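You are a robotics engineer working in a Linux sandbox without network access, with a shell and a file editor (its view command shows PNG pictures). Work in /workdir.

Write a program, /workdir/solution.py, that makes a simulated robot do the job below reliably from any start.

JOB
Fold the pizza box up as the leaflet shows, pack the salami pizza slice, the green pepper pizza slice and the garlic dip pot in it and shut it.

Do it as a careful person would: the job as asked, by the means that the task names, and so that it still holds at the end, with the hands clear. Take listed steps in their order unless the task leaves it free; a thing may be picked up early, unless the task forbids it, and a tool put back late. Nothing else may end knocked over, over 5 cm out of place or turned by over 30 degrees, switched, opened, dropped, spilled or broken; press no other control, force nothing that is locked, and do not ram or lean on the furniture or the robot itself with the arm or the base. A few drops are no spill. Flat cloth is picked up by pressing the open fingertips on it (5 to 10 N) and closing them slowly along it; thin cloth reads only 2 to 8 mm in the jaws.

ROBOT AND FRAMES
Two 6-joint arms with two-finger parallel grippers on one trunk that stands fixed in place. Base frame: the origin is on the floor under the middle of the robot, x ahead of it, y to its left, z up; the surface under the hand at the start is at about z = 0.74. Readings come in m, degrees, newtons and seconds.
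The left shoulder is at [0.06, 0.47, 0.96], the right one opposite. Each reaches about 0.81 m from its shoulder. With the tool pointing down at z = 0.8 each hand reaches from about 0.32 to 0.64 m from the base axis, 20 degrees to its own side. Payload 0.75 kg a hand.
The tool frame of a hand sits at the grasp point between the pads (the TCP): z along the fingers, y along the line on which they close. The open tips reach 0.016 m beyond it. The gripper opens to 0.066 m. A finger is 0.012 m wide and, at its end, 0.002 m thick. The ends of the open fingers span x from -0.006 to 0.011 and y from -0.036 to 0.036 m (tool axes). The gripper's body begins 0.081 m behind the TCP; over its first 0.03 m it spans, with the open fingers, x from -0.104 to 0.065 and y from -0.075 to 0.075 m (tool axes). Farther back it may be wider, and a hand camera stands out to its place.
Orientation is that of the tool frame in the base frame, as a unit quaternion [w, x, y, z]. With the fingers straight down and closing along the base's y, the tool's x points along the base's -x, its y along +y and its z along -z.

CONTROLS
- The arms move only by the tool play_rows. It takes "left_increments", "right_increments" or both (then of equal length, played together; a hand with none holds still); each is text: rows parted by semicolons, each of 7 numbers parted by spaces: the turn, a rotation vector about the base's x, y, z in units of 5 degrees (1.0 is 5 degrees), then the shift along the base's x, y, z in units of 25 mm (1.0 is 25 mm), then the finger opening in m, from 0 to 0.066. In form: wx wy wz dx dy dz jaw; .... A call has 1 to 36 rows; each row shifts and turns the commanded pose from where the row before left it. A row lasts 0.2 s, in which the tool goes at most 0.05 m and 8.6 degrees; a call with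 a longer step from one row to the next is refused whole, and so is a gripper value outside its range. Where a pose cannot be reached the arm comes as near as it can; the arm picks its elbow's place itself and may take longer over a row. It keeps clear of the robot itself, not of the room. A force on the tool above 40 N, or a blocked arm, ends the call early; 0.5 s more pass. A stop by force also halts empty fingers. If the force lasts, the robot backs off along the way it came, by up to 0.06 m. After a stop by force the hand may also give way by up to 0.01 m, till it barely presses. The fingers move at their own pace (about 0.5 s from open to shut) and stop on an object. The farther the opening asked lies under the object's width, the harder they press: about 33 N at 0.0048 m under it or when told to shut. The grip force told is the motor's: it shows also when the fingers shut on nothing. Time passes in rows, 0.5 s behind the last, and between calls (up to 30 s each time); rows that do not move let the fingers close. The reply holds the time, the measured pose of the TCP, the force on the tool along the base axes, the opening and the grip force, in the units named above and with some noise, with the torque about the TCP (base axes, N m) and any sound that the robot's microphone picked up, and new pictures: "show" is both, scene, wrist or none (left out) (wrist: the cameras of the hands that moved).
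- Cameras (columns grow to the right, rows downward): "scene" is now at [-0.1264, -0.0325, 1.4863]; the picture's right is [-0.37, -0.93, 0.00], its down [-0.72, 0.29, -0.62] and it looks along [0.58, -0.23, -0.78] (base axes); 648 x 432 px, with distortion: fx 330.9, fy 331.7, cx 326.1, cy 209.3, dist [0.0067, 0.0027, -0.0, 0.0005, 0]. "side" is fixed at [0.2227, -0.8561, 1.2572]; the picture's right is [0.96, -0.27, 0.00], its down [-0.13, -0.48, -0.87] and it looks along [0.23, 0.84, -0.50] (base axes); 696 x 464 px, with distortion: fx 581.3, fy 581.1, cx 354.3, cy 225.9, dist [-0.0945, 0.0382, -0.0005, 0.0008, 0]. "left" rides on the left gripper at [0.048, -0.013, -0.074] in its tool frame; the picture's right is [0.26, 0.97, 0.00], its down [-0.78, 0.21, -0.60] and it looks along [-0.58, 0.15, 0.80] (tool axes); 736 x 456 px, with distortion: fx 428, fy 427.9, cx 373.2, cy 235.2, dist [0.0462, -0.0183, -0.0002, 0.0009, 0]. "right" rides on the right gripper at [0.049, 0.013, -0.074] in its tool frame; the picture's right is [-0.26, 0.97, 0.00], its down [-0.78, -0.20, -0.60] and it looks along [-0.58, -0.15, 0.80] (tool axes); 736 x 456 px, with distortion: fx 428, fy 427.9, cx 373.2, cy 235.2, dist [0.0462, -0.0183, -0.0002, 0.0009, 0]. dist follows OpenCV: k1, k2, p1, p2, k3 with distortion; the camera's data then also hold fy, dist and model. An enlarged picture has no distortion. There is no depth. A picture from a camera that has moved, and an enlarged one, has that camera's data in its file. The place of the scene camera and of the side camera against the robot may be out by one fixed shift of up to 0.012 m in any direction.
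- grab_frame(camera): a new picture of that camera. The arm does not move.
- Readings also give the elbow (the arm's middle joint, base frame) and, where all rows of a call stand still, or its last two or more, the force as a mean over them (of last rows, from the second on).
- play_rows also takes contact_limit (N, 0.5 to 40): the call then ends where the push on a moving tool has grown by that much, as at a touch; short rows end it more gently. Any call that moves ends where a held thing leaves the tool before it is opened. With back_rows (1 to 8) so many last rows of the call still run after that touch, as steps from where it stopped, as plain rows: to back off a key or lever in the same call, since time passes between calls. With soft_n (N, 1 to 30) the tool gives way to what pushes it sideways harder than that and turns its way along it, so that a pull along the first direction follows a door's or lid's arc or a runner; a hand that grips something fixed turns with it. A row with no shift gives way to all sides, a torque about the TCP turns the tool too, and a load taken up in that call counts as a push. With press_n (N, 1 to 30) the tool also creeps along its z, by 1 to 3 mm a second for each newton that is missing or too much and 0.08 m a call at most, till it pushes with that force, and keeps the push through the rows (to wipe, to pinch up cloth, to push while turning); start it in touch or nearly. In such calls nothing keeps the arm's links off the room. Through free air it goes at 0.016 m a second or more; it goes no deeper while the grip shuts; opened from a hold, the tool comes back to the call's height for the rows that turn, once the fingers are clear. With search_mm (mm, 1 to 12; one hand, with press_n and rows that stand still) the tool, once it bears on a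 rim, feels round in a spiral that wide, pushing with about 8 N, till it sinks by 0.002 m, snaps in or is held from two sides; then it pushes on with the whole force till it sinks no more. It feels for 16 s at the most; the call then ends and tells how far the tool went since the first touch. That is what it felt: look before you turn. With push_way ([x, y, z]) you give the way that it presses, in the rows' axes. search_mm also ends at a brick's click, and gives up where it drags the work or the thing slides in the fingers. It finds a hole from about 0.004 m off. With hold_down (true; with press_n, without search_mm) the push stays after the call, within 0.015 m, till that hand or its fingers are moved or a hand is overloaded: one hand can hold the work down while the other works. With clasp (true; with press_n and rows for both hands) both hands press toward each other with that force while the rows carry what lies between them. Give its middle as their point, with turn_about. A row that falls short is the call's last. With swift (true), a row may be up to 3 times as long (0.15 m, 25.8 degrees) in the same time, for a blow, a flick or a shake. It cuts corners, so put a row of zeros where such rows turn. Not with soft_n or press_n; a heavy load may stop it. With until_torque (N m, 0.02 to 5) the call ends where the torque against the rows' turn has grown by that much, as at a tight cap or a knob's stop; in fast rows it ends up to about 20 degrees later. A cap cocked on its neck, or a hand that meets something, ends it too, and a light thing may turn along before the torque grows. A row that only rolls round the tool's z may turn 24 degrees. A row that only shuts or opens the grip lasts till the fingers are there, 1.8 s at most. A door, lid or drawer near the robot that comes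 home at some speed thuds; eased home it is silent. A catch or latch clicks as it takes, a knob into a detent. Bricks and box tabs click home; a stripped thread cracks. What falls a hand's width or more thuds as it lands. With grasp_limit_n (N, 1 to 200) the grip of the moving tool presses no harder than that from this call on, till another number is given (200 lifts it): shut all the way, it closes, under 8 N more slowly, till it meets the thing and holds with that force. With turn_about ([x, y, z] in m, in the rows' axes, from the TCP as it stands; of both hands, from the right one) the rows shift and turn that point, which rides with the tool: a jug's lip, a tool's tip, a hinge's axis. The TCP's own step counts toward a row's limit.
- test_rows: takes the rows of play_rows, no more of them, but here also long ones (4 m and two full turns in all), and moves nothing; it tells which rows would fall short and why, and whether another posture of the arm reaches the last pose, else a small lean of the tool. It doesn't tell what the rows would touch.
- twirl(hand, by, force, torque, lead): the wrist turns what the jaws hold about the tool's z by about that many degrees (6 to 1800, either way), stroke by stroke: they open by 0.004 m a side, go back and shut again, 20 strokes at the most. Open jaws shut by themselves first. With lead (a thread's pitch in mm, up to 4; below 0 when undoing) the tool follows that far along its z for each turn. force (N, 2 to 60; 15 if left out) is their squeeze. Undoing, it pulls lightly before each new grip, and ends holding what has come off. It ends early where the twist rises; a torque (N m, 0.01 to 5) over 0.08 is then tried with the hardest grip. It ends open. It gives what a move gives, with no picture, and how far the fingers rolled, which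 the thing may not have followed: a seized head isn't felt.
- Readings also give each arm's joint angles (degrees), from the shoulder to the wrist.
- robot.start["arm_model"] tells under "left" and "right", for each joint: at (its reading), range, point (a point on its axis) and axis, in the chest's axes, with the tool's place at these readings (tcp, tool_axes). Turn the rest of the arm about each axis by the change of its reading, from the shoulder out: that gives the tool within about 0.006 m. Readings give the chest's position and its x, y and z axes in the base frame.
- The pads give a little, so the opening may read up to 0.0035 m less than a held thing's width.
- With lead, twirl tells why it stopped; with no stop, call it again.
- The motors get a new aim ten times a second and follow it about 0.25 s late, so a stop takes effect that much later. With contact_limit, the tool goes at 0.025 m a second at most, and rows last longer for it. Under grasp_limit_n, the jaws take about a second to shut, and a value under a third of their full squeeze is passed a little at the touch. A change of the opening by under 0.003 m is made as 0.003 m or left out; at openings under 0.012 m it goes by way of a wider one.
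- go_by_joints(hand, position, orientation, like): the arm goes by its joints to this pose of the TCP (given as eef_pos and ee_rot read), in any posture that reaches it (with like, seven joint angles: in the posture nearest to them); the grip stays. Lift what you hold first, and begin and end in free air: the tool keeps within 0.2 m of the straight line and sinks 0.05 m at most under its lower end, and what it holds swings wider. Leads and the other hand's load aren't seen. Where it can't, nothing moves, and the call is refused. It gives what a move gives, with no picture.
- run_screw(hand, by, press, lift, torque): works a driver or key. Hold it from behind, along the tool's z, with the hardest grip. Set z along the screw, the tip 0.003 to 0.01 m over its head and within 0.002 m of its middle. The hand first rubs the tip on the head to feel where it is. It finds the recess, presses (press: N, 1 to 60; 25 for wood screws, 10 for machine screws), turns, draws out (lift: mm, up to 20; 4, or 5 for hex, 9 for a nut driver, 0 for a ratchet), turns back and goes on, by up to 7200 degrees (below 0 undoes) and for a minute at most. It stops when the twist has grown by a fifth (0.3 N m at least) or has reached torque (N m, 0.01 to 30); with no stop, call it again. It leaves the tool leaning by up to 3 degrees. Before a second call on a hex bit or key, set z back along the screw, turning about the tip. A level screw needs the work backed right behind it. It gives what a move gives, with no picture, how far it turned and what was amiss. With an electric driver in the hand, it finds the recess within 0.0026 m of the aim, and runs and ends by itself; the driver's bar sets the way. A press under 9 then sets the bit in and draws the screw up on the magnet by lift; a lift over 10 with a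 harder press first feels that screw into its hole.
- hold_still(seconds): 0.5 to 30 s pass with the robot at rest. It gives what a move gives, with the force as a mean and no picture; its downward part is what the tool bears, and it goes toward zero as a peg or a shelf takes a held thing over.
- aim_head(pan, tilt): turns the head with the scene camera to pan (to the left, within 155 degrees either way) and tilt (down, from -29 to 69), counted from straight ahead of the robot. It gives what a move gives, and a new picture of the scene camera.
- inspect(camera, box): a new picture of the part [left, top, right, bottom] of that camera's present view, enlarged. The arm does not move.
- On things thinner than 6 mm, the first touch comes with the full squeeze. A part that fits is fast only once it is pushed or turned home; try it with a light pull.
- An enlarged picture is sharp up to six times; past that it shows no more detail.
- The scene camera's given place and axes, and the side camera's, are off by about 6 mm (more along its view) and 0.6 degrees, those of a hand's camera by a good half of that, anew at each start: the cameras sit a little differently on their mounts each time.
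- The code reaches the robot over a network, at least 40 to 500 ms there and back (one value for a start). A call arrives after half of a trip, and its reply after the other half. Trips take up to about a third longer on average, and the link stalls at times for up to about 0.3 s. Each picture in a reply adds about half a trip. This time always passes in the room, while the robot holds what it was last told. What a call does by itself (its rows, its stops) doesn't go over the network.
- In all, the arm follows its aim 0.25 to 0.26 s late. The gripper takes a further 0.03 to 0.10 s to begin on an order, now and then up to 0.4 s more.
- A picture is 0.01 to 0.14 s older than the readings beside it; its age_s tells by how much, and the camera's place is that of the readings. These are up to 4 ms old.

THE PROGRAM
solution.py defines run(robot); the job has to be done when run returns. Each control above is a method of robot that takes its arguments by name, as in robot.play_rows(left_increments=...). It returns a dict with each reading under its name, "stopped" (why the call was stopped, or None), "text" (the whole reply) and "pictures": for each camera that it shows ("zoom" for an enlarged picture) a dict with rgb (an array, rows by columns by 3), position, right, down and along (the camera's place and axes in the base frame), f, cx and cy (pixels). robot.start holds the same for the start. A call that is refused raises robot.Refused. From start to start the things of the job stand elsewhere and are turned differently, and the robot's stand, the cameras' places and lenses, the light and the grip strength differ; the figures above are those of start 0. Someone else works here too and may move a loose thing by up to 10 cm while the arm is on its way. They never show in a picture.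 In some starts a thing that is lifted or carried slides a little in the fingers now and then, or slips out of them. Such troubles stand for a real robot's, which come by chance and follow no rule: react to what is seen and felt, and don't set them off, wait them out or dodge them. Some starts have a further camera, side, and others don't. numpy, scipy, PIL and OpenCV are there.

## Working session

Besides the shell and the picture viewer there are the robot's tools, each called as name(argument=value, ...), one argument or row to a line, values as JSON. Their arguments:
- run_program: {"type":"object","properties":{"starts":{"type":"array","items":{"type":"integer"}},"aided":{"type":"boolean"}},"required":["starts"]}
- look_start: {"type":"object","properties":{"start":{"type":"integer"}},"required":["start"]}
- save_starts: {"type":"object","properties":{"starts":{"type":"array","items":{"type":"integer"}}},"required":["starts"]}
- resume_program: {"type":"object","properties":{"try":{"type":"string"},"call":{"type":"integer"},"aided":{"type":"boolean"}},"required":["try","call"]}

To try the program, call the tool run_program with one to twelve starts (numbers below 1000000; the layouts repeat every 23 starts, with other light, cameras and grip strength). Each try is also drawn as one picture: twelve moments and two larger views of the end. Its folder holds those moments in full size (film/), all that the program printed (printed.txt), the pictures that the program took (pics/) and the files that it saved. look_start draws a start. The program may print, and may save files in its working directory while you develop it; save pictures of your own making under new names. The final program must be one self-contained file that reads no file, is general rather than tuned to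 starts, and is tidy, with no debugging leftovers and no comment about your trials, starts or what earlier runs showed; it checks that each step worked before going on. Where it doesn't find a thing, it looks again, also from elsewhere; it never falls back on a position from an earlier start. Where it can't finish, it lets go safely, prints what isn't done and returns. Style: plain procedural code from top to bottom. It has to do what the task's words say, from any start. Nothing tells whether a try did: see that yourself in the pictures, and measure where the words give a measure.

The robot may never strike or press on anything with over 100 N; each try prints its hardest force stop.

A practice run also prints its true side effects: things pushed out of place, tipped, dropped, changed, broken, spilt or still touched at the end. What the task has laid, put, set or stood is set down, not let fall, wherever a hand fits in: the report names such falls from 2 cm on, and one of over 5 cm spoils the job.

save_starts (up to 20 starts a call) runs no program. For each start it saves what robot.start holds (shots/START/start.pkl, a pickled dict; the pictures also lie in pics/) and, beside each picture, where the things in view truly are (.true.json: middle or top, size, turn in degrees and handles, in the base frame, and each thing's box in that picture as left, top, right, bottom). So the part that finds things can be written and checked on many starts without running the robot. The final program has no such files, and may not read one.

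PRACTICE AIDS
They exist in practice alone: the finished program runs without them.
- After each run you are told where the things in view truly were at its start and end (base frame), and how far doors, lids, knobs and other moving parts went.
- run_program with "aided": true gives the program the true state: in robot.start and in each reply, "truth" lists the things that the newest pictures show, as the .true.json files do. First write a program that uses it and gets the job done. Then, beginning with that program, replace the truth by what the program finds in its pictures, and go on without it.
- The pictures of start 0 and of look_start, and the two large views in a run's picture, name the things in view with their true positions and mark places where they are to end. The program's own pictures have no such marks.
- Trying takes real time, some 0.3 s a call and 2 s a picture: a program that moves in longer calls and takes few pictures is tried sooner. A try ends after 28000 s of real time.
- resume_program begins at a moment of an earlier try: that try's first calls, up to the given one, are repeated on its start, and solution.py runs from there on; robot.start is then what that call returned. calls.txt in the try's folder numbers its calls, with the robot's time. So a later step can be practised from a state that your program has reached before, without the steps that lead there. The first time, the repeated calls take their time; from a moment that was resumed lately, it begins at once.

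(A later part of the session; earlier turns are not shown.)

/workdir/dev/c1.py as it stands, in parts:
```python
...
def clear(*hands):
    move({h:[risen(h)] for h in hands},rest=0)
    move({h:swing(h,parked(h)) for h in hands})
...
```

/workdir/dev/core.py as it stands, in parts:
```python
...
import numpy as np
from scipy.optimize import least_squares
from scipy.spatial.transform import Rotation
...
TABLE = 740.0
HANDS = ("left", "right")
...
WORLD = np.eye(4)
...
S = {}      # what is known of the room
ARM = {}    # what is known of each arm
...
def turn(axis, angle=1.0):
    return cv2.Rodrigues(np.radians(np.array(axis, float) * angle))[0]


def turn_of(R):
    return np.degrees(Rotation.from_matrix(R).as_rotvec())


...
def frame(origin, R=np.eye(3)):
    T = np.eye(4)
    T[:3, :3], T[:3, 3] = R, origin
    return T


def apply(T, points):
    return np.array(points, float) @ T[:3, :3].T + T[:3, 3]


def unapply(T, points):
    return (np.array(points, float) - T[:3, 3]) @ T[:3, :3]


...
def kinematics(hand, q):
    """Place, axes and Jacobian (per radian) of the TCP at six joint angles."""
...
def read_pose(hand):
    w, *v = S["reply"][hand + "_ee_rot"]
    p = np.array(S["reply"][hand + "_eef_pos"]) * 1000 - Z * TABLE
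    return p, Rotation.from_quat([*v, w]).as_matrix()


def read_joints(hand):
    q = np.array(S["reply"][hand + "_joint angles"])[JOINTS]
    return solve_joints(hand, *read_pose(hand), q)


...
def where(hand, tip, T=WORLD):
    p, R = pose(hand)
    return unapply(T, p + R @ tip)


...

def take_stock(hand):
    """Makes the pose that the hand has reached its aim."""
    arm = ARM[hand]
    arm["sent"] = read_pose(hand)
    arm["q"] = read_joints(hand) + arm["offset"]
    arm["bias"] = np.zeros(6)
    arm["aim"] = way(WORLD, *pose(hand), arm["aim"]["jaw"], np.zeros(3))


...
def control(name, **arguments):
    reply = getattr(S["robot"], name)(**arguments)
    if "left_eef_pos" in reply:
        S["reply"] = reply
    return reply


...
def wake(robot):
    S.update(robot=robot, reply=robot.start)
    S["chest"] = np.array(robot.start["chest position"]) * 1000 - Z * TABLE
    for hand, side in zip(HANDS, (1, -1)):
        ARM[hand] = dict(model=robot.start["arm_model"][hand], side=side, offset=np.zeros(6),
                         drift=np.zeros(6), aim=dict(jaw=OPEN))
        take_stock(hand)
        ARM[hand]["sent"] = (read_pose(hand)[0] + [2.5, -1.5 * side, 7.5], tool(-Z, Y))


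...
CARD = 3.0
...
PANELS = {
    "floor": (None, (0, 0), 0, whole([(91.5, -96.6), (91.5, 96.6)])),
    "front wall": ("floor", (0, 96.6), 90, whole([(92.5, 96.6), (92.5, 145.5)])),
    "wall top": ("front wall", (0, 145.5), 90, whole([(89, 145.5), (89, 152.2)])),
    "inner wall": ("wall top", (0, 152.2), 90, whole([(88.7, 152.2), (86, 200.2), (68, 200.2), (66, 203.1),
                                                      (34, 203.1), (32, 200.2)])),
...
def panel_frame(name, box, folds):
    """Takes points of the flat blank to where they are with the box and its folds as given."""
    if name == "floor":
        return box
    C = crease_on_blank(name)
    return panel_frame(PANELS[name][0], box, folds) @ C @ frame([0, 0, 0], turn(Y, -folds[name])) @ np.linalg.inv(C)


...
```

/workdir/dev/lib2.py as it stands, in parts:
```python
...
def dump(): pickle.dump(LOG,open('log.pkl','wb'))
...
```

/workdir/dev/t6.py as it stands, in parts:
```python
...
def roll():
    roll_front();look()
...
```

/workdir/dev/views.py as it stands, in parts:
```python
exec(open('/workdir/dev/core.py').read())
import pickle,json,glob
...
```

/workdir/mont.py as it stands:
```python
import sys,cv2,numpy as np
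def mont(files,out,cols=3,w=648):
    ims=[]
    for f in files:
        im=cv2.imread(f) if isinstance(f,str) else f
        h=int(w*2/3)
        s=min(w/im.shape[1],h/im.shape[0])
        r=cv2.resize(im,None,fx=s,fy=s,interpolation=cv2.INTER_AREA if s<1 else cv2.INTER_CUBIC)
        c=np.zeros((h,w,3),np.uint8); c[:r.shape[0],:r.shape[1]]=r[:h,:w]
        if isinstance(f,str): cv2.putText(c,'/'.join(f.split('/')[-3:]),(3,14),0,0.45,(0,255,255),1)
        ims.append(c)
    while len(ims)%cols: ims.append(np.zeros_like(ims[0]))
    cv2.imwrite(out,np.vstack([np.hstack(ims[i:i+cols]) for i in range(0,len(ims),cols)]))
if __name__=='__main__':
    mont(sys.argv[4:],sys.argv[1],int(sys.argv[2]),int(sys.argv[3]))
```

View /workdir/m.png

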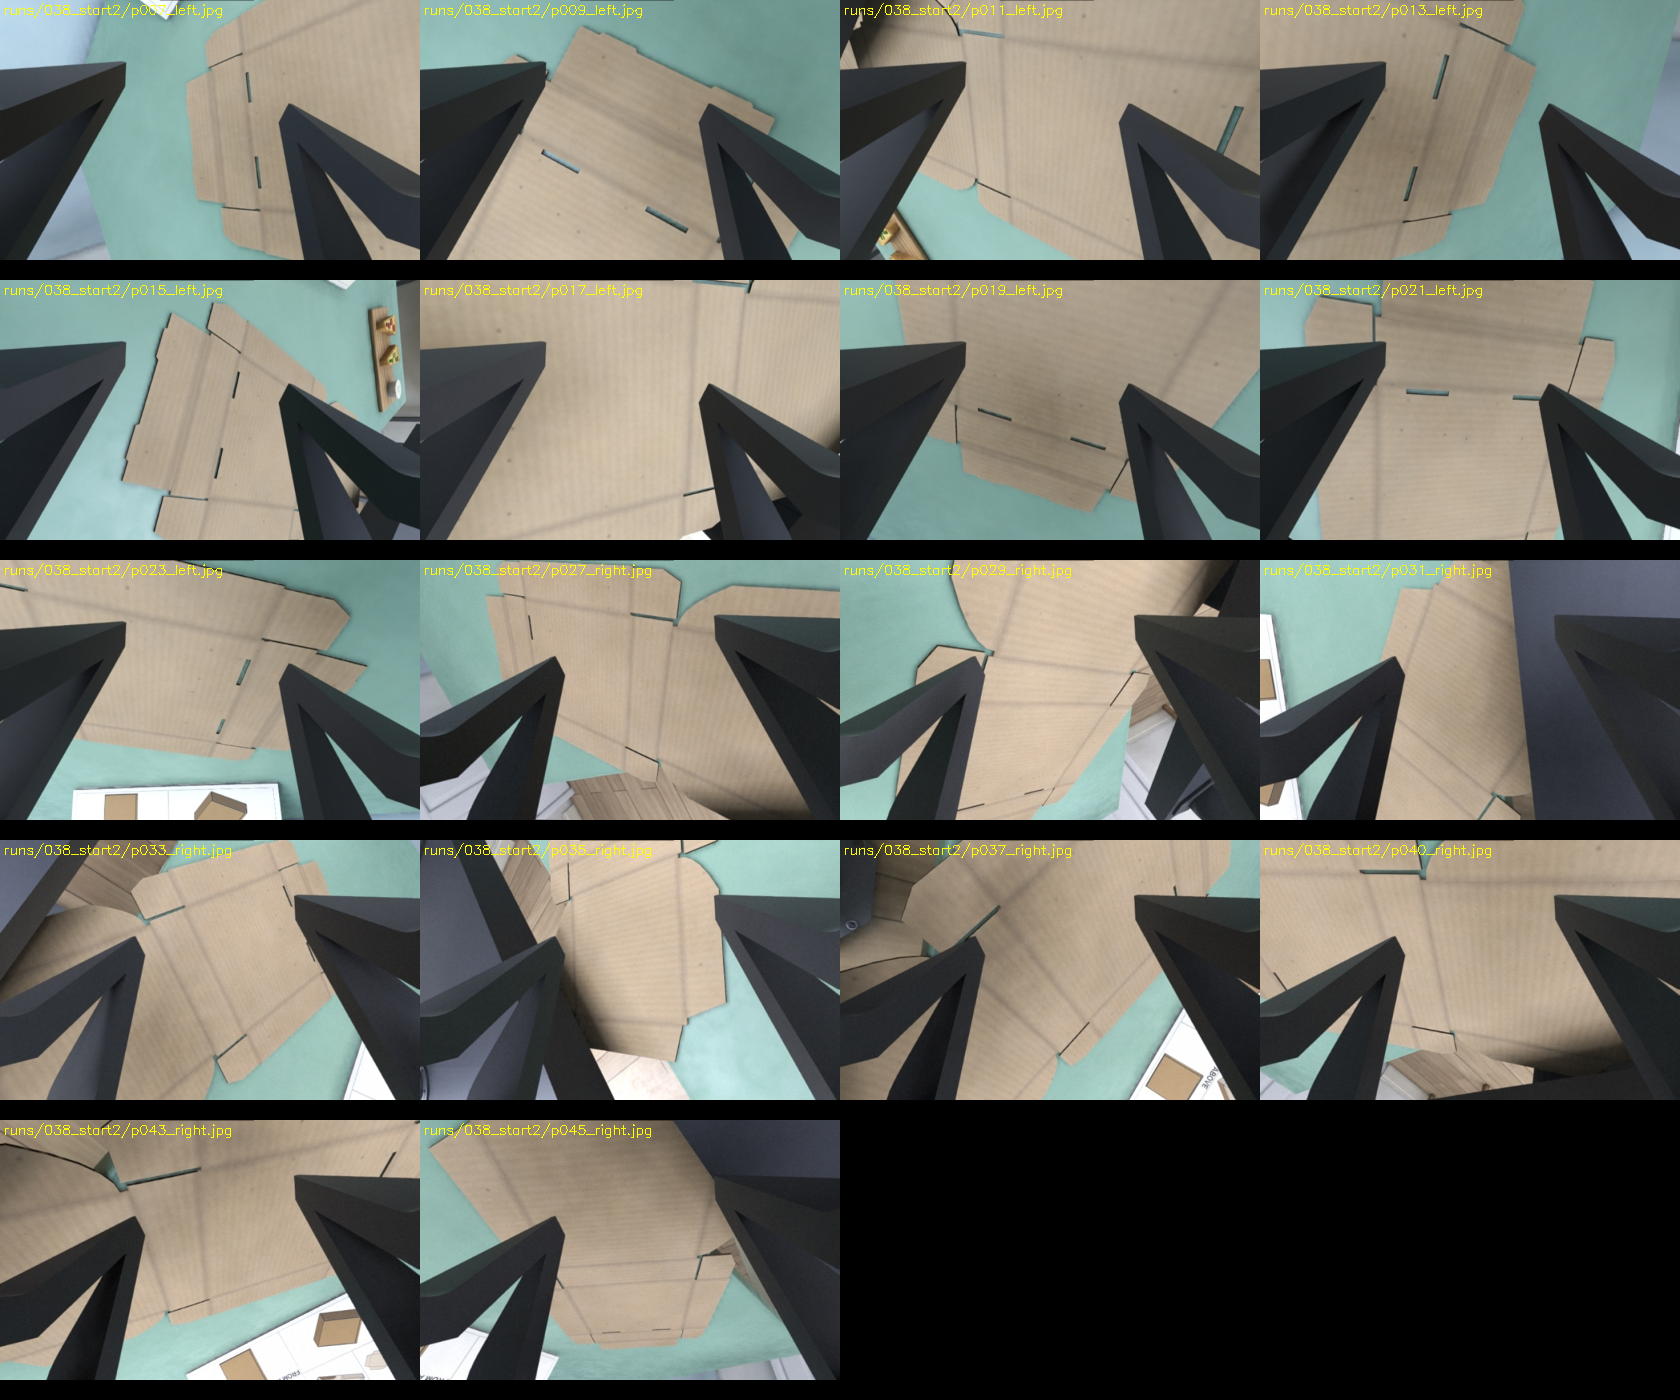

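```bash
cd /workdir/dev; cat > eyes.py <<'E'


# ------------------------------------------------------------------ seeing

def lens(picture):
    K = [[picture["f"], 0, picture["cx"]], [0, picture.get("fy", picture["f"]), picture["cy"]], [0, 0, 1]]
    return np.array(K, float), np.array(picture.get("dist", np.zeros(5)), float)


def told_place(picture):
    u, _, v = np.linalg.svd(np.transpose([picture[k] for k in ("right", "down", "along")]))
    return frame(np.array(picture["position"]) * 1000 - Z * TABLE, u @ v)


def slight(x):
    return frame(x[:3], turn(x[3:6]))


def eye_of(picture):
    """Where the camera truly stood, as far as the calibration tells."""
    if picture["camera"] == "scene":
        return S["head"] @ told_place(picture)
    arm = ARM[picture["camera"]]
    p, R, _ = kinematics(picture["camera"], picture["joints"] + arm["offset"])
    return frame(p, R) @ arm["mount"] @ slight(arm["mount error"])


def rays_of(picture, pixels):
    flat = cv2.undistortPoints(np.array(pixels, float).reshape(-1, 1, 2), *lens(picture))[:, 0]
    return np.c_[flat, np.ones(len(flat))]


def pixels_of(picture, points):
    seen = unapply(eye_of(picture), points).reshape(-1, 3)
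    K, dist = lens(picture)
    if not dist.any():
        return seen[:, :2] / seen[:, 2:] * np.diag(K)[:2] + K[:2, 2]
    return cv2.projectPoints(seen, np.zeros(3), np.zeros(3), K, dist)[0][:, 0]


def on_level(eye, rays, height=0):
    ways = rays @ eye[:3, :3].T
    return eye[:3, 3] + ways * (height - eye[2, 3]) / np.minimum(ways[:, 2:], -0.02)


def sample(image, pixels):
    return map_coordinates(image, np.moveaxis(pixels, -1, 0)[::-1], order=1, mode="nearest")


def photo(camera, box=None):
    if box is None:
        picture = control("grab_frame", camera=camera)["pictures"][camera]
    else:
        picture = control("inspect", camera=camera, box=box)["pictures"]["zoom"]
    return develop(dict(picture, camera=camera, joints=read_joints(camera) if camera in HANDS else None))


def develop(picture):
    rgb = cv2.GaussianBlur(picture["rgb"].astype(np.float32), (0, 0), 1) + 4
    picture["hue"] = np.log(rgb[..., [0, 2]] / rgb[..., 1:2])
    picture["light"] = rgb.mean(2)
    return picture


def close_up(points, margin=25):
    """The scene camera's enlarged picture of these points."""
    whole_view = S["overview"]
    pixels = pixels_of(whole_view, points)
    margin *= whole_view["f"] / 900
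    size = np.array(whole_view["rgb"].shape[1::-1])
    low, high = np.clip(pixels.min(0) - margin, 0, size - 20), np.clip(pixels.max(0) + margin, 20, size)
    return photo("scene", [int(v) for v in (*low, *high)])


def grid_of(picture, pitch):
    rows, columns = picture["light"].shape
    return np.mgrid[pitch // 2:columns:pitch, pitch // 2:rows:pitch].reshape(2, -1).T


def learn_colours(pictures):
    """The hues of table and card in this camera: the two that fill the work area."""
    hues = []
    for picture in pictures:
        u, v = grid_of(picture, 4).T
        x, y, _ = on_level(eye_of(picture), rays_of(picture, np.c_[u, v])).T
        lit = picture["light"][v, u] > 0.5 * np.percentile(picture["light"], 80)
        hues.append(picture["hue"][v, u][lit & (x > 280) & (x < 590) & (y > -250) & (y < 450)])
    hues = np.vstack(hues)
    split = np.percentile(hues[:, 0], [3, 90]).mean()
    S["colours"][pictures[0]["camera"]] = [np.median(hues[k], axis=0) for k in (hues[:, 0] < split, hues[:, 0] > split)]


def survey(picture):
    """Finds rays to card, to bare table and to the border between the two."""
    table, card = S["colours"][picture["camera"]]
    span = card - table
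    tint = (picture["hue"] - table) @ span / (span @ span)
    stray = np.abs((picture["hue"] - table) @ [-span[1], span[0]]) / (span @ span)
    known = (picture["light"] > 0.42 * np.percentile(picture["light"], 80)) & (stray < 0.4)
    kind = known * ((np.abs(tint - 1) < 0.35) * 1.0 - (np.abs(tint) < 0.35))
    spots = grid_of(picture, 12)
    kinds = kind[spots[:, 1], spots[:, 0]]
    smooth = cv2.GaussianBlur(tint, (0, 0), 1)
    slope = np.stack(np.gradient(smooth)[::-1], -1)
    inside = (smooth > 0.5).astype(np.uint8)
    v, u = np.nonzero((inside - cv2.erode(inside, np.ones((3, 3), np.uint8)))[6:-6, 6:-6])
    v, u = v + 6, u + 6
    steep = np.maximum(np.linalg.norm(slope[v, u], axis=1), 0.02)[:, None]
    inward = slope[v, u] / steep
    border = np.c_[u, v] - inward * np.clip((smooth[v, u][:, None] - 0.5) / steep, 0, 1.5)
    border = border[(sample(kind, border + 7 * inward) > 0.9) & (sample(kind, border - 5 * inward) < -0.9)]
    border = border[::len(border) // 700 + 1]
    picture["areas"] = rays_of(picture, spots[kinds != 0]), kinds[kinds != 0]
    picture["border"] = rays_of(picture, border) if len(border) else np.zeros((0, 3))
    return picture


def corners_of(name, box, folds):
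    """A panel's corners, on its outer face and on its inner one."""
    outline = np.array(PANELS[name][3], float)
    faces = [np.c_[outline, np.full(len(outline), z)] for z in (0, CARD)]
    return apply(panel_frame(name, box, folds), faces)


def all_corners():
    return np.vstack([corners_of(name, S["box"], S["folds"])[0] for name in PANELS])


def silhouette(picture):
    """Signed distance on the table, in the box's frame, from what the box hides from the camera."""
    eye = unapply(S["box"], eye_of(picture)[:3, 3])
    mask = np.zeros((1600, 1200), np.uint8)
    for name in PANELS:
        corners = corners_of(name, WORLD, S["folds"])
        cast = eye + (corners - eye) * eye[2] / np.maximum(eye[2] - corners[..., 2:], 1)
        outer, inner = np.int32(np.round((cast[..., :2] + [300, 480]) * 32))
        sides = np.stack([outer, inner, np.roll(inner, 1, 0), np.roll(outer, 1, 0)], 1)
        for polygon in (outer, inner, *sides):
            cv2.fillPoly(mask, [polygon], 1, shift=4)
    mask = cv2.morphologyEx(mask, cv2.MORPH_CLOSE, np.ones((7, 7), np.uint8))
    outside, inside = (cv2.distanceTransform(m, cv2.DIST_L2, 5) for m in (1 - mask, mask))
    return np.where(mask, 1 - inside, outside) / 2


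def distances(picture, field, box, rays):
    spots = (unapply(box, on_level(eye_of(picture), rays))[:, :2] + [300, 480]) * 2
    return sample(field, spots)


def misfit(picture, field, box, tolerance):
    """How far the box misses the picture: by areas while the tolerance is wide, else by its border."""
    if tolerance > 4:
        rays, kinds = picture["areas"]
        off = np.maximum(0, distances(picture, field, box, rays) * kinds)
    else:
        off = distances(picture, field, box, picture["border"])
    return np.sign(off) * np.sqrt(np.log1p((off / tolerance) ** 2))


def moved(box, x):
    return box @ frame([x[0], x[1], 0], turn(Z, x[2]))


def agreement(picture):
    """The share of the border that lies on the box's outline, among what lies near the box."""
    off = np.abs(distances(picture, silhouette(picture), S["box"], picture["border"]))
    return np.sum(off < 2) / max(50, np.sum(off < 25))


def fit_place(picture, tolerances):
    for tolerance in tolerances:
        field = silhouette(picture)
        fit = least_squares(lambda x: misfit(picture, field, moved(S["box"], x), tolerance), np.full(3, 0.01),
                            x_scale=[3, 3, 1], max_nfev=30)
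        S["box"] = moved(S["box"], fit.x)
    return fit.cost


def find_blank():
    """Searches the scene camera's whole view for the flat blank."""
    learn_colours([S["overview"]])
    picture, found = survey(S["overview"]), []
    for heading in (-60, -30, 0, 30):
        S["box"] = frame([430, 0, 0], turn(Z, heading)) @ frame([0, 90, 0])
        found.append((fit_place(picture, [40, 10]), heading, S["box"]))
    S["box"] = min(found)[2]
    picture = survey(close_up(all_corners(), 40))
    fit_place(picture, [8, 3, 1])
    return picture


def fit_robot(pictures):
    """Fits the joints' offsets, the cameras' mounts and the blank's place to all the pictures at once."""
    spread = np.r_[np.tile([2.5] * 6 + [3] * 3 + [0.35] * 3, 2), [10] * 3, [0.6] * 3, 30, 30, 5]
    box, head = S["box"], frame(told_place(S["overview"])[:3, 3])

    def adopt(x):
        x = x * spread
        for hand, part in zip(HANDS, (x[:12], x[12:24])):
            ARM[hand].update({"offset": part[:6], "mount error": part[6:]})
        S["head"] = head @ slight(x[24:30]) @ np.linalg.inv(head)
        S["box"] = moved(box, x[30:])

    def misfits(x):
        adopt(x)
        weight = 0.25 if tolerance < 4 else 0.4
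        return np.concatenate([weight * misfit(p, f, S["box"], tolerance) for p, f in zip(pictures, fields)] + [x])

    x = np.zeros(len(spread))
    for tolerance in (25, 8, 3, 1.2, 0.7):
        fields = [silhouette(picture) for picture in pictures]
        x = least_squares(lambda y: misfits(y - 10), x + 10, diff_step=2e-4, ftol=1e-4, max_nfev=15).x - 10
        adopt(x)
E
sed -i 's/^from scipy.optimize import least_squares/from scipy.ndimage import map_coordinates\nfrom scipy.optimize import least_squares/' core.py
python3 - <<'E'
s=open('/workdir/dev/core.py').read()
s=s.replace('''    S.update(robot=robot, reply=robot.start)
''','''    S.update(robot=robot, reply=robot.start, head=WORLD, colours={}, folds=dict.fromkeys(PANELS, 0))
''')
s=s.replace('''        take_stock(hand)
        ARM[hand]["sent"] = (read_pose(hand)[0] + [2.5''','''        ARM[hand]["mount"] = np.linalg.inv(frame(*read_pose(hand))) @ told_place(robot.start["pictures"][hand])
        ARM[hand]["mount error"] = np.zeros(6)
        take_stock(hand)
        ARM[hand]["sent"] = (read_pose(hand)[0] + [2.5''')
open('/workdir/dev/core.py','w').write(s)
E
cat > off.py <<'E'
# offline helpers: load the pictures of a run
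import pickle,glob,sys,time
for f in('core','eyes'): exec(open('/workdir/dev/%s.py'%f).read())
np.set_printoptions(precision=2,suppress=True,linewidth=200)
sys.path.insert(0,'/workdir');from mont import mont
def load(d):
    L=pickle.load(open(d+'/log.pkl','rb'));s,a,_,T=pickle.loads(open(d+'/mark_begin.pkl','rb').read())
    S.clear();S.update(s);ARM.update(a);S.update(head=WORLD,colours={},folds=dict.fromkeys(PANELS,0));P=[]
    for r in L:
        if 'left_eef_pos' in r: S['reply']=r
        for c,p in r['pictures'].items():
            cam=r['kw'].get('camera',c);im=cv2.imread(d+'/p%03d_%s.jpg'%(r['n'],c))[:,:,::-1]
            p=dict(p,rgb=im,camera=cam,joints=read_joints(cam) if cam in HANDS else None,n=r['n'],T=r['T'],kind=c,state=r.get('state'))
            if cam in HANDS and c==cam: ARM[cam]['mount']=np.linalg.inv(frame(*read_pose(cam)))@told_place(p);ARM[cam]['mount error']=np.zeros(6)
            P.append(develop(p))
    return L,P
def tbox(T):
    t=T['pizza box'];c=np.array(t['centre'])*1000;c[2]=0;return frame(c,turn(Z,t['yaw']-180))
def xyt(B): return np.r_[B[:2,3],turn_of(B[:3,:3])[2]]
def draw(p,sc=1):
    im=cv2.resize(p['rgb'][:,:,::-1],None,fx=sc,fy=sc,interpolation=cv2.INTER_CUBIC)
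    for n in PANELS:
        c=corners_of(n,S['box'],S['folds'])[1];c=np.vstack([np.linspace(a,b,12) for a,b in zip(c,np.roll(c,-1,0))]);z=unapply(eye_of(p),c);c=c[z[:,2]>0.6*np.linalg.norm(z,axis=1)]
        if len(c):
            for u in pixels_of(p,c): cv2.circle(im,tuple(np.int32((u+.5)*sc)),1,(255,0,0),-1)
    if 'border' in p and len(p['border']):
        for u in pixels_of(p,apply(eye_of(p),p['border']*100)): cv2.circle(im,tuple(np.int32((u+.5)*sc)),0,(0,0,255),-1)
    return im
E
cat > k1.py <<'E'
exec(open('/workdir/dev/off.py').read())
for d in sys.argv[1:]:
    L,P=load(d);t=time.time();S['overview']=P[0];close_up=lambda *a:P[1]
    z=find_blank();print(d,'blank',xyt(S['box']),'true',xyt(tbox(P[0]['T'])),'agree %.2f'%agreement(z),S['colours'],'%.0fs'%(time.time()-t))
    V={h:[p for p in P if p['camera']==h][:9] for h in HANDS}
    for h in HANDS: learn_colours(V[h]);[survey(p) for p in V[h]]
    pics=[z]+V['left']+V['right'];fit_robot(pics)
    print('  ',xyt(S['box']),'%.0fs'%(time.time()-t),'head',S['head'][:3,:3]@P[0]['position']*1000+S['head'][:3,3]-P[0]['position']*1000-(S['head'][:3,:3]@Z-Z)*TABLE,turn_of(S['head'][:3,:3]))
    for h in HANDS: print('  ',ARM[h]['offset'],ARM[h]['mount error'])
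    print('  ',' '.join('%d:%.2f'%(len(p['border']),agreement(p)) for p in pics))
    mont([draw(p) for p in pics],'/tmp/k_%s.png'%d.split('start')[-1],4,460)
E
cd /workdir; (python3 dev/k1.py runs/038_start15 runs/038_start2 runs/038_start1 > /tmp/a.txt 2>&1 &  python3 dev/k1.py runs/038_start4 runs/038_start7 runs/038_start12 >/tmp/b.txt 2>&1; wait); cat /tmp/a.txt /tmp/b.txt
```

```text
runs/038_start15 blank [434.94 121.4   -1.8 ] true [431. 124.  -2.] agree 0.50 {'scene': [array([-0.24, -0.09], dtype=float32), array([ 0.13, -0.19], dtype=float32)]} 0s
   [429.07 122.45  -2.45] 20s head [ -1.27   5.56 -14.98] [-0.19 -0.18 -0.67]
   [ 1.    0.21  0.16 -2.51 -0.7   2.82] [-1.99 -0.56 -3.14  0.2   0.14  0.31]
   [-0.75 -0.48  0.3   1.89  1.83 -0.9 ] [ 2.35  1.62  1.01 -0.48  0.1  -0.56]
   610:1.00 541:0.99 507:0.79 626:0.77 525:1.00 610:0.84 294:0.05 552:0.96 545:0.95 489:0.80 664:0.84 539:0.92 551:0.99 546:0.88 555:0.94 521:0.96 538:0.81 582:0.97 606:0.98
runs/038_start2 blank [435.3  107.17  -2.34] true [414. 110. -36.] agree 0.16 {'scene': [array([-0.29, -0.02], dtype=float32), array([ 0.08, -0.12], dtype=float32)]} 1s
   [408.71 114.25 -35.42] 28s head [ 0.06  3.07 -5.82] [-0.62 -0.06  0.78]
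   [-0.54 -0.17  0.47 -0.66  2.28  0.38] [ 2.31 -0.21  1.11 -0.09 -0.12 -0.04]
   [ 1.71  0.3  -0.43 -2.24 -0.95 -1.48] [-0.26  4.25 -1.36  0.35 -0.11 -0.27]
   467:0.99 390:1.00 619:1.00 366:0.93 458:0.99 594:0.98 76:0.58 449:1.00 514:0.97 636:1.00 470:0.91 466:0.97 348:1.00 526:0.93 380:0.73 375:0.90 353:0.87 378:1.00 525:0.94
runs/038_start1 blank [385.03 107.51 -12.15] true [389. 115. -27.] agree 0.12 {'scene': [array([-0.27, -0.02], dtype=float32), array([ 0.07, -0.12], dtype=float32)]} 0s
   [387.82 114.69 -27.21] 22s head [-1.99  7.65 -5.24] [-0.4  -0.28  0.59]
   [-0.15 -0.25  0.2   0.91  0.13  1.72] [ 1.55 -1.5  -2.15 -0.09  0.08  0.07]
   [-0.59 -0.09  0.29  1.29  0.12  2.83] [ 0.41  0.44  7.63  0.19 -0.02 -0.19]
   513:0.99 457:0.96 591:1.00 456:0.99 452:1.00 559:0.93 122:0.53 512:0.98 526:0.97 627:1.00 588:0.96 385:0.98 641:0.88 374:0.93 392:0.87 354:0.97 379:0.93 688:0.97 550:0.93
runs/038_start4 blank [394.    66.8    0.81] true [401.  68.   1.] agree 0.97 {'scene': [array([-0.23, -0.03], dtype=float32), array([ 0.09, -0.11], dtype=float32)]} 1s
   [396.01  69.8    0.85] 24s head [-4.43  2.91 -1.87] [ 0.03 -0.41 -0.02]
   [-0.43 -0.38  0.47  0.49  1.58  0.66] [ 1.98 -3.44 -2.5  -0.2  -0.13 -0.02]
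   [-0.29 -0.18  0.05  2.09  0.64  2.17] [ 2.77  0.57 -0.52  0.12  0.04 -0.32]
   636:0.99 545:0.91 518:0.97 490:0.83 473:1.00 621:0.88 631:0.69 658:0.76 593:0.93 587:0.81 696:0.81 497:0.84 606:0.97 538:0.79 667:0.82 440:0.99 602:0.71 532:0.83 500:0.92
runs/038_start7 blank [437.78  82.32  13.24] true [429.  85.  13.] agree 0.49 {'scene': [array([-0.17, -0.11], dtype=float32), array([ 0.16, -0.21], dtype=float32)]} 1s
   [433.19  89.43  13.43] 24s head [  5.08  -0.82 -11.53] [0.05 0.05 0.24]
   [ 0.62  0.34 -0.33 -3.4   0.15  0.05] [-0.28 -0.9  -8.15  0.12  0.17  0.19]
   [-0.41 -0.06 -0.09  2.79 -2.09 -0.98] [ 0.88  2.    0.16 -0.23  0.27 -0.01]
   551:1.00 637:1.00 483:1.00 543:1.00 504:1.00 528:1.00 628:1.00 604:1.00 639:1.00 500:1.00 633:0.99 437:0.98 537:1.00 465:1.00 532:0.98 409:0.99 463:0.97 432:1.00 676:1.00
runs/038_start12 blank [408.83 131.9   -0.03] true [392. 131.   1.] agree 0.52 {'scene': [array([-0.14, -0.14], dtype=float32), array([ 0.17, -0.23], dtype=float32)]} 0s
   [394.38 131.18   0.8 ] 26s head [-3.2  -4.97 -6.15] [-0.31  0.35  0.63]
   [-1.01  0.06 -0.06  1.86  0.   -1.  ] [-3.82 -3.26  1.86  0.39  0.02  0.22]
   [-0.43  0.1  -0.3   1.92 -0.76  1.14] [ 3.5   1.41  1.81 -0.26 -0.39 -0.58]
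   541:1.00 607:0.85 686:1.00 474:0.74 493:0.95 675:0.99 405:0.75 678:0.77 513:0.91 583:0.85 482:0.78 487:0.81 626:0.99 559:0.77 600:0.90 457:0.91 579:0.77 616:0.73 505:0.88
```

View /tmp/k_4.png

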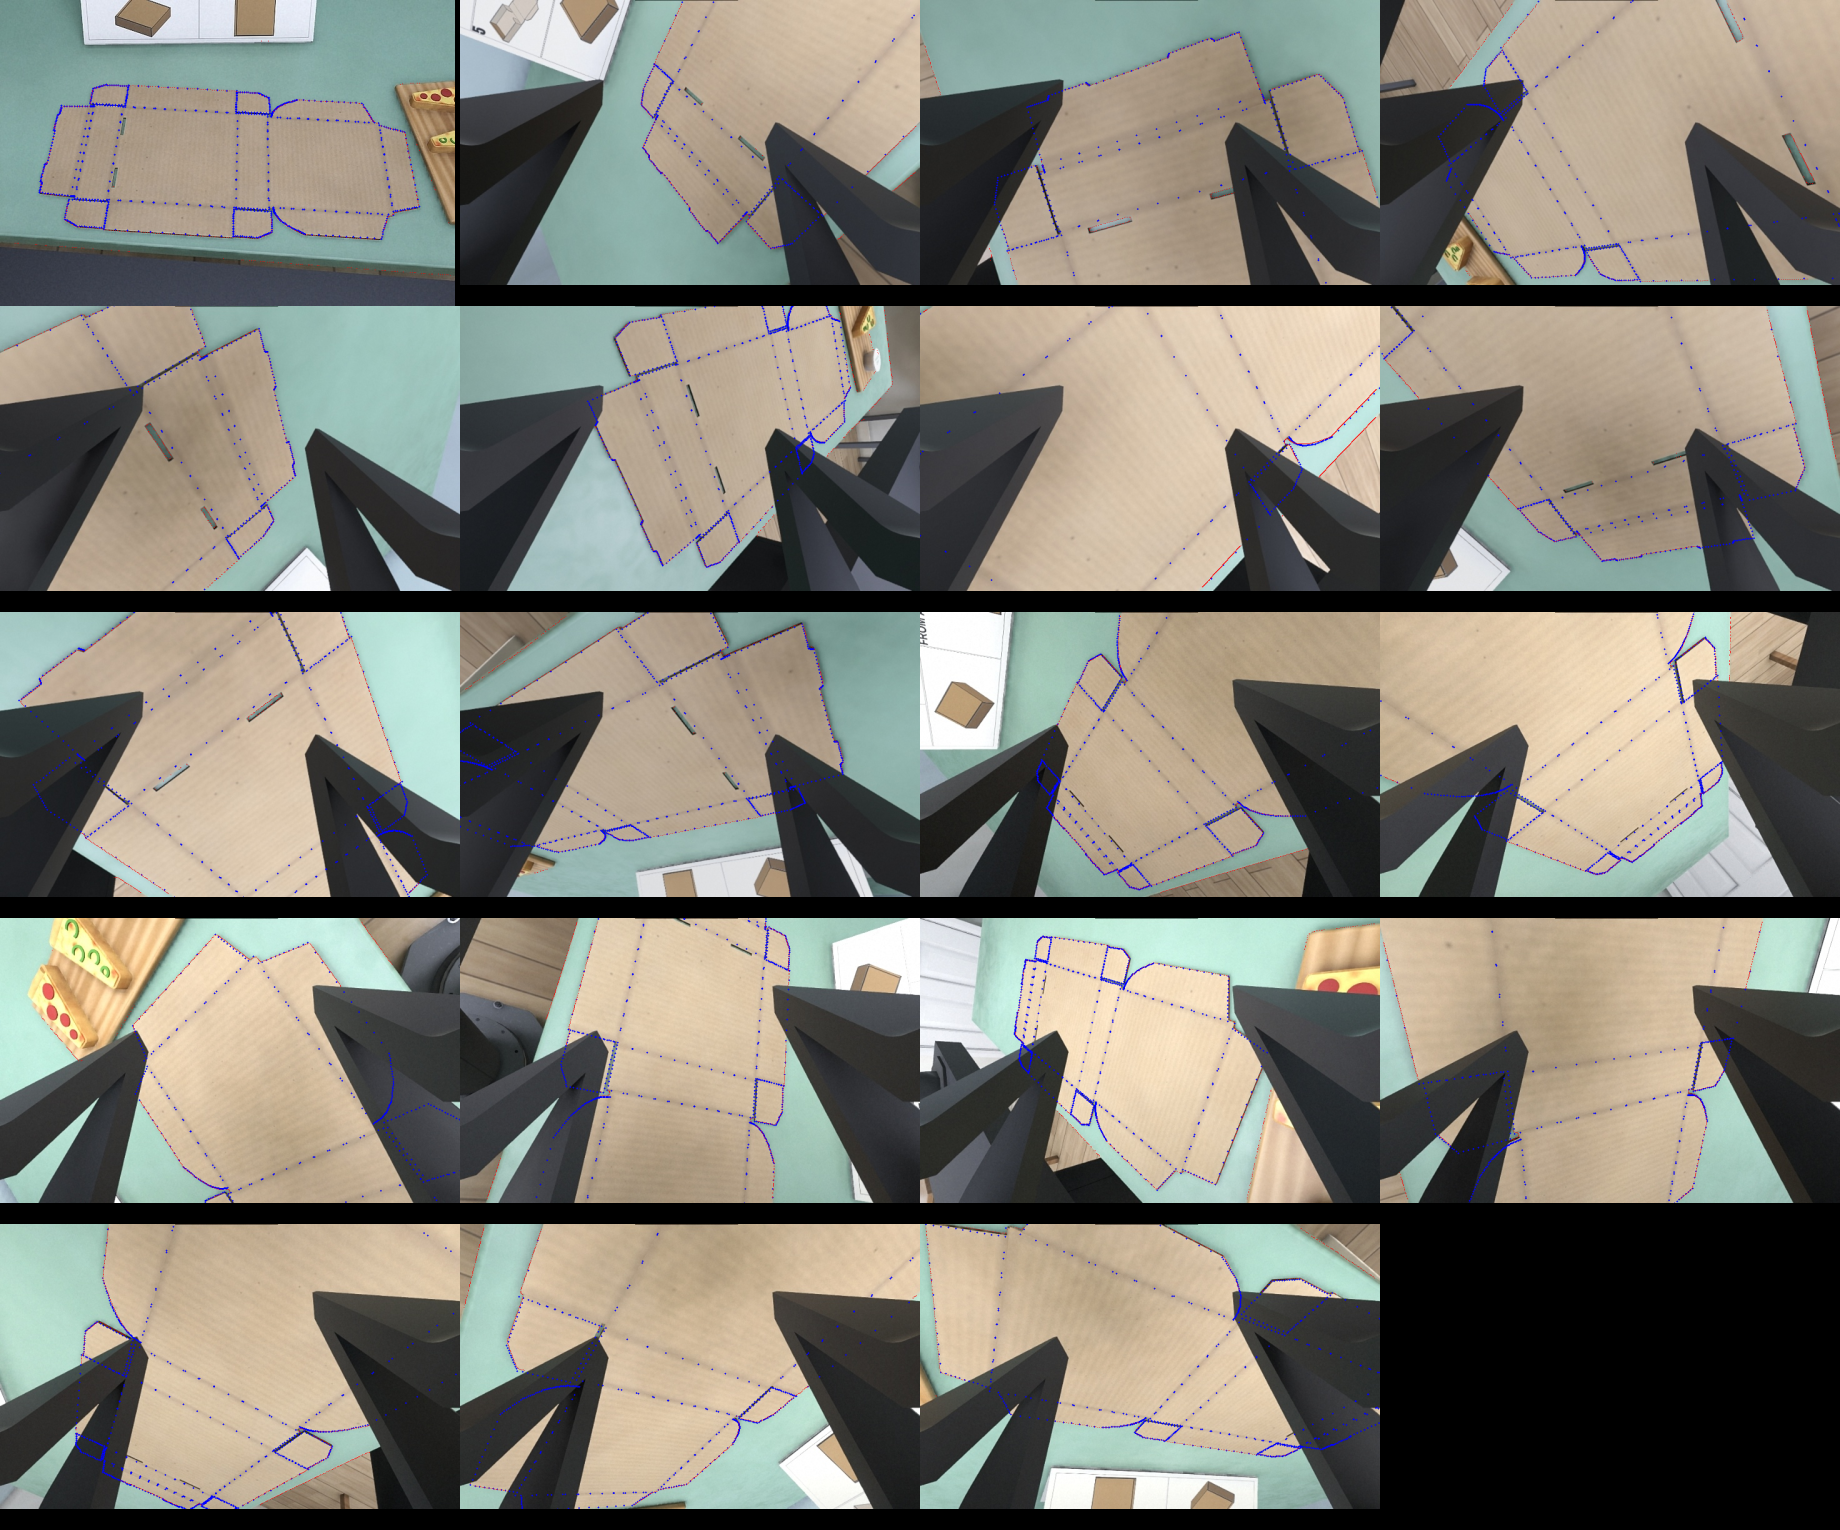

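```bash
cd /workdir/dev; python3 - <<'E'
s=open('eyes.py').read()
a=s.index('def misfit(');b=s.index('def moved(')
s=s[:a]+'''def misfit(picture, field, box, tolerance):
    """How far the box misses the picture: by areas while the tolerance is wide, else by its border."""
    if tolerance <= 4:
        return distances(picture, field, box, picture["border"])
    rays, kinds = picture["areas"]
    return np.maximum(0, distances(picture, field, box, rays) * kinds)


def best_fit(misfits, x, tolerance, trust=0.1):
    """Robust least squares; x counts in units of its expected spread. Returns x and what is left."""
    for _ in range(12):
        off = misfits(x)
        slopes = np.array([(misfits(x + d) - off) / 0.02 for d in 0.02 * np.eye(len(x))])
        weighted = slopes * trust / (tolerance ** 2 + off ** 2)
        step = np.linalg.solve(weighted @ slopes.T + np.eye(len(x)), -weighted @ off - x)
        x = x + step * min(1.5, 1.5 / max(np.abs(step).max(), 1e-9))
        if np.abs(step).max() < 0.004:
            break
    return x, np.log1p((misfits(x) / tolerance) ** 2).sum()


'''+s[b:]
a=s.index('def fit_place(');b=s.index('def find_blank(')
s=s[:a]+'''def fit_place(picture, tolerances):
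    for tolerance in tolerances:
        field, box, spread = silhouette(picture), S["box"], np.array([20, 20, 8])
        x, left = best_fit(lambda x: misfit(picture, field, moved(box, x * spread), tolerance),
                           np.zeros(3), tolerance, trust=20)
        S["box"] = moved(box, x * spread)
    return left


'''+s[b:]
a=s.index('    def misfits(x):\n        adopt')
s=s[:a]+'''    def misfits(x):
        adopt(x)
        return np.concatenate([misfit(p, f, S["box"], tolerance) for p, f in zip(pictures, fields)])

    x = np.zeros(len(spread))
    for tolerance in (25, 8, 3, 1):
        fields = [silhouette(picture) for picture in pictures]
        x = best_fit(misfits, x, tolerance, trust=1 if tolerance > 4 else 0.15)[0]
        adopt(x)
'''
s=s.replace("spots = grid_of(picture, 12)","spots = grid_of(picture, picture.get(\"pitch\", 14))")
s=s.replace('picture, found = survey(S["overview"]), []','picture, found = survey(dict(S["overview"], pitch=4)), []')
open('eyes.py','w').write(s)
E
cat >> k1.py <<'E'
    pickle.dump((dict(ARM),S['head'],S['box'],S['colours']),open('/tmp/cal_%s.pkl'%d.split('start')[-1],'wb'))
    for h in HANDS:
        m=np.mean([p['light']/np.percentile(p['light'],80) for p in V[h]],0);cv2.imwrite('/tmp/f_%s_%s.png'%(d.split('start')[-1],h),np.clip(np.max([p['light']/np.percentile(p['light'],80) for p in V[h]],0)*200,0,255))
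E
cd /workdir; export OMP_NUM_THREADS=1; (python3 dev/k1.py runs/038_start15 runs/038_start2 runs/038_start1 > /tmp/a.txt 2>&1 &  python3 dev/k1.py runs/038_start4 runs/038_start7 runs/038_start12 >/tmp/b.txt 2>&1; wait); cat /tmp/a.txt /tmp/b.txt | sed 's/{.*}//'; python3 - <<'E'
import sys;sys.path.insert(0,'/workdir')
from mont import *
mont([cv2.imread('/tmp/f_%d_%s.png'%(s,h)) for h in('left','right') for s in(15,1)],'/workdir/m.png',2,736)
E
```

```text
[ WARN:0@16.896] global loadsave.cpp:1063 imwrite_ Unsupported depth image for selected encoder is fallbacked to CV_8U.
runs/038_start15 blank [435.   122.53  -1.82] true [431. 124.  -2.] agree 0.51  1s
   [429.31 122.56  -2.42] 15s head [ -1.11   6.43 -15.8 ] [-0.23 -0.21 -0.67]
   [ 0.98  0.16  0.2  -2.53 -0.73  2.75] [-2.38 -0.52 -2.88  0.23  0.24  0.28]
   [-0.75 -0.53  0.32  1.87  1.81 -1.18] [ 2.54  1.55  1.45 -0.46 -0.07 -0.38]
   610:1.00 541:0.98 507:0.79 626:0.81 525:1.00 610:0.82 294:0.10 552:0.96 545:0.95 489:0.81 664:0.87 539:0.90 551:0.99 546:0.90 555:0.94 521:0.96 538:0.80 582:0.97 606:0.98
runs/038_start2 blank [415.57 115.04 -36.37] true [414. 110. -36.] agree 0.85  1s
   [408.88 114.1  -35.42] 14s head [-0.42  3.6  -6.96] [-0.67 -0.14  0.79]
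   [-0.54 -0.17  0.45 -0.66  2.28  0.56] [ 2.58 -0.15  1.26 -0.07 -0.25  0.11]
   [ 1.68  0.27 -0.39 -2.24 -0.97 -1.48] [-0.33  4.2  -1.26  0.36 -0.1  -0.28]
   467:0.99 390:1.00 619:1.00 366:0.93 458:0.99 594:0.99 76:0.58 449:1.00 514:0.97 636:1.00 470:0.91 466:0.97 348:1.00 526:0.93 380:0.74 375:0.93 353:0.87 378:1.00 525:0.94
runs/038_start1 blank [390.11 108.31 -27.96] true [389. 115. -27.] agree 0.91  1s
   [388.   114.73 -27.22] 14s head [-1.76 10.03 -5.18] [-0.51 -0.27  0.52]
   [-0.16 -0.23  0.16  0.9   0.14  1.76] [ 1.71 -1.51 -2.2  -0.09  0.03  0.12]
   [-0.6  -0.14  0.32  1.28  0.11  3.05] [ 0.16  0.25  8.13  0.19  0.12 -0.39]
   513:0.99 457:0.96 591:1.00 456:0.99 452:1.00 559:0.93 122:0.53 512:0.98 526:0.97 627:1.00 588:0.97 385:0.98 641:0.88 374:0.94 392:0.87 354:0.97 379:0.94 688:0.99 550:0.94
[ WARN:0@17.448] global loadsave.cpp:1063 imwrite_ Unsupported depth image for selected encoder is fallbacked to CV_8U.
runs/038_start4 blank [393.64  66.81   0.86] true [401.  68.   1.] agree 0.99  1s
   [395.99  69.77   0.87] 16s head [-4.96  3.33 -2.55] [-0.01 -0.47 -0.02]
   [-0.43 -0.4   0.49  0.49  1.57  0.78] [ 2.11 -3.58 -2.43 -0.22 -0.2   0.06]
   [-0.29 -0.21  0.07  2.08  0.63  2.25] [ 2.67  0.5  -0.37  0.12  0.09 -0.41]
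   636:0.99 545:0.91 518:0.97 490:0.83 473:1.00 621:0.91 631:0.72 658:0.76 593:0.93 587:0.81 696:0.81 497:0.84 606:0.97 538:0.79 667:0.82 440:0.99 602:0.72 532:0.83 500:0.92
runs/038_start7 blank [437.17  85.07  13.23] true [429.  85.  13.] agree 0.40  1s
   [433.2   89.56  13.44] 15s head [  4.66  -0.79 -12.27] [0.05 0.01 0.25]
   [ 0.6   0.33 -0.31 -3.41  0.14  0.09] [-0.28 -0.93 -8.22  0.12  0.15  0.24]
   [-0.41 -0.08 -0.08  2.79 -2.1  -0.84] [ 0.74  1.93  0.41 -0.22  0.35 -0.14]
   551:1.00 637:1.00 483:1.00 543:1.00 504:1.00 528:1.00 628:1.00 604:1.00 639:1.00 500:1.00 633:0.99 437:0.97 537:1.00 465:1.00 532:0.97 409:0.99 463:0.97 432:1.00 676:1.00
runs/038_start12 blank [408.82 131.93  -0.03] true [392. 131.   1.] agree 0.52  1s
   [394.37 131.27   0.82] 15s head [-3.14 -5.81 -6.21] [-0.27  0.35  0.68]
   [-1.02  0.02 -0.02  1.86 -0.02 -0.94] [-3.89 -3.29  1.95  0.4   0.01  0.27]
   [-0.43  0.07 -0.28  1.92 -0.77  1.41] [ 3.27  1.36  1.95 -0.25 -0.24 -0.82]
   541:1.00 607:0.85 686:1.00 474:0.74 493:0.95 675:0.99 405:0.75 678:0.77 513:0.91 583:0.85 482:0.78 487:0.81 626:0.99 559:0.77 600:0.90 457:0.91 579:0.78 616:0.74 505:0.88
```

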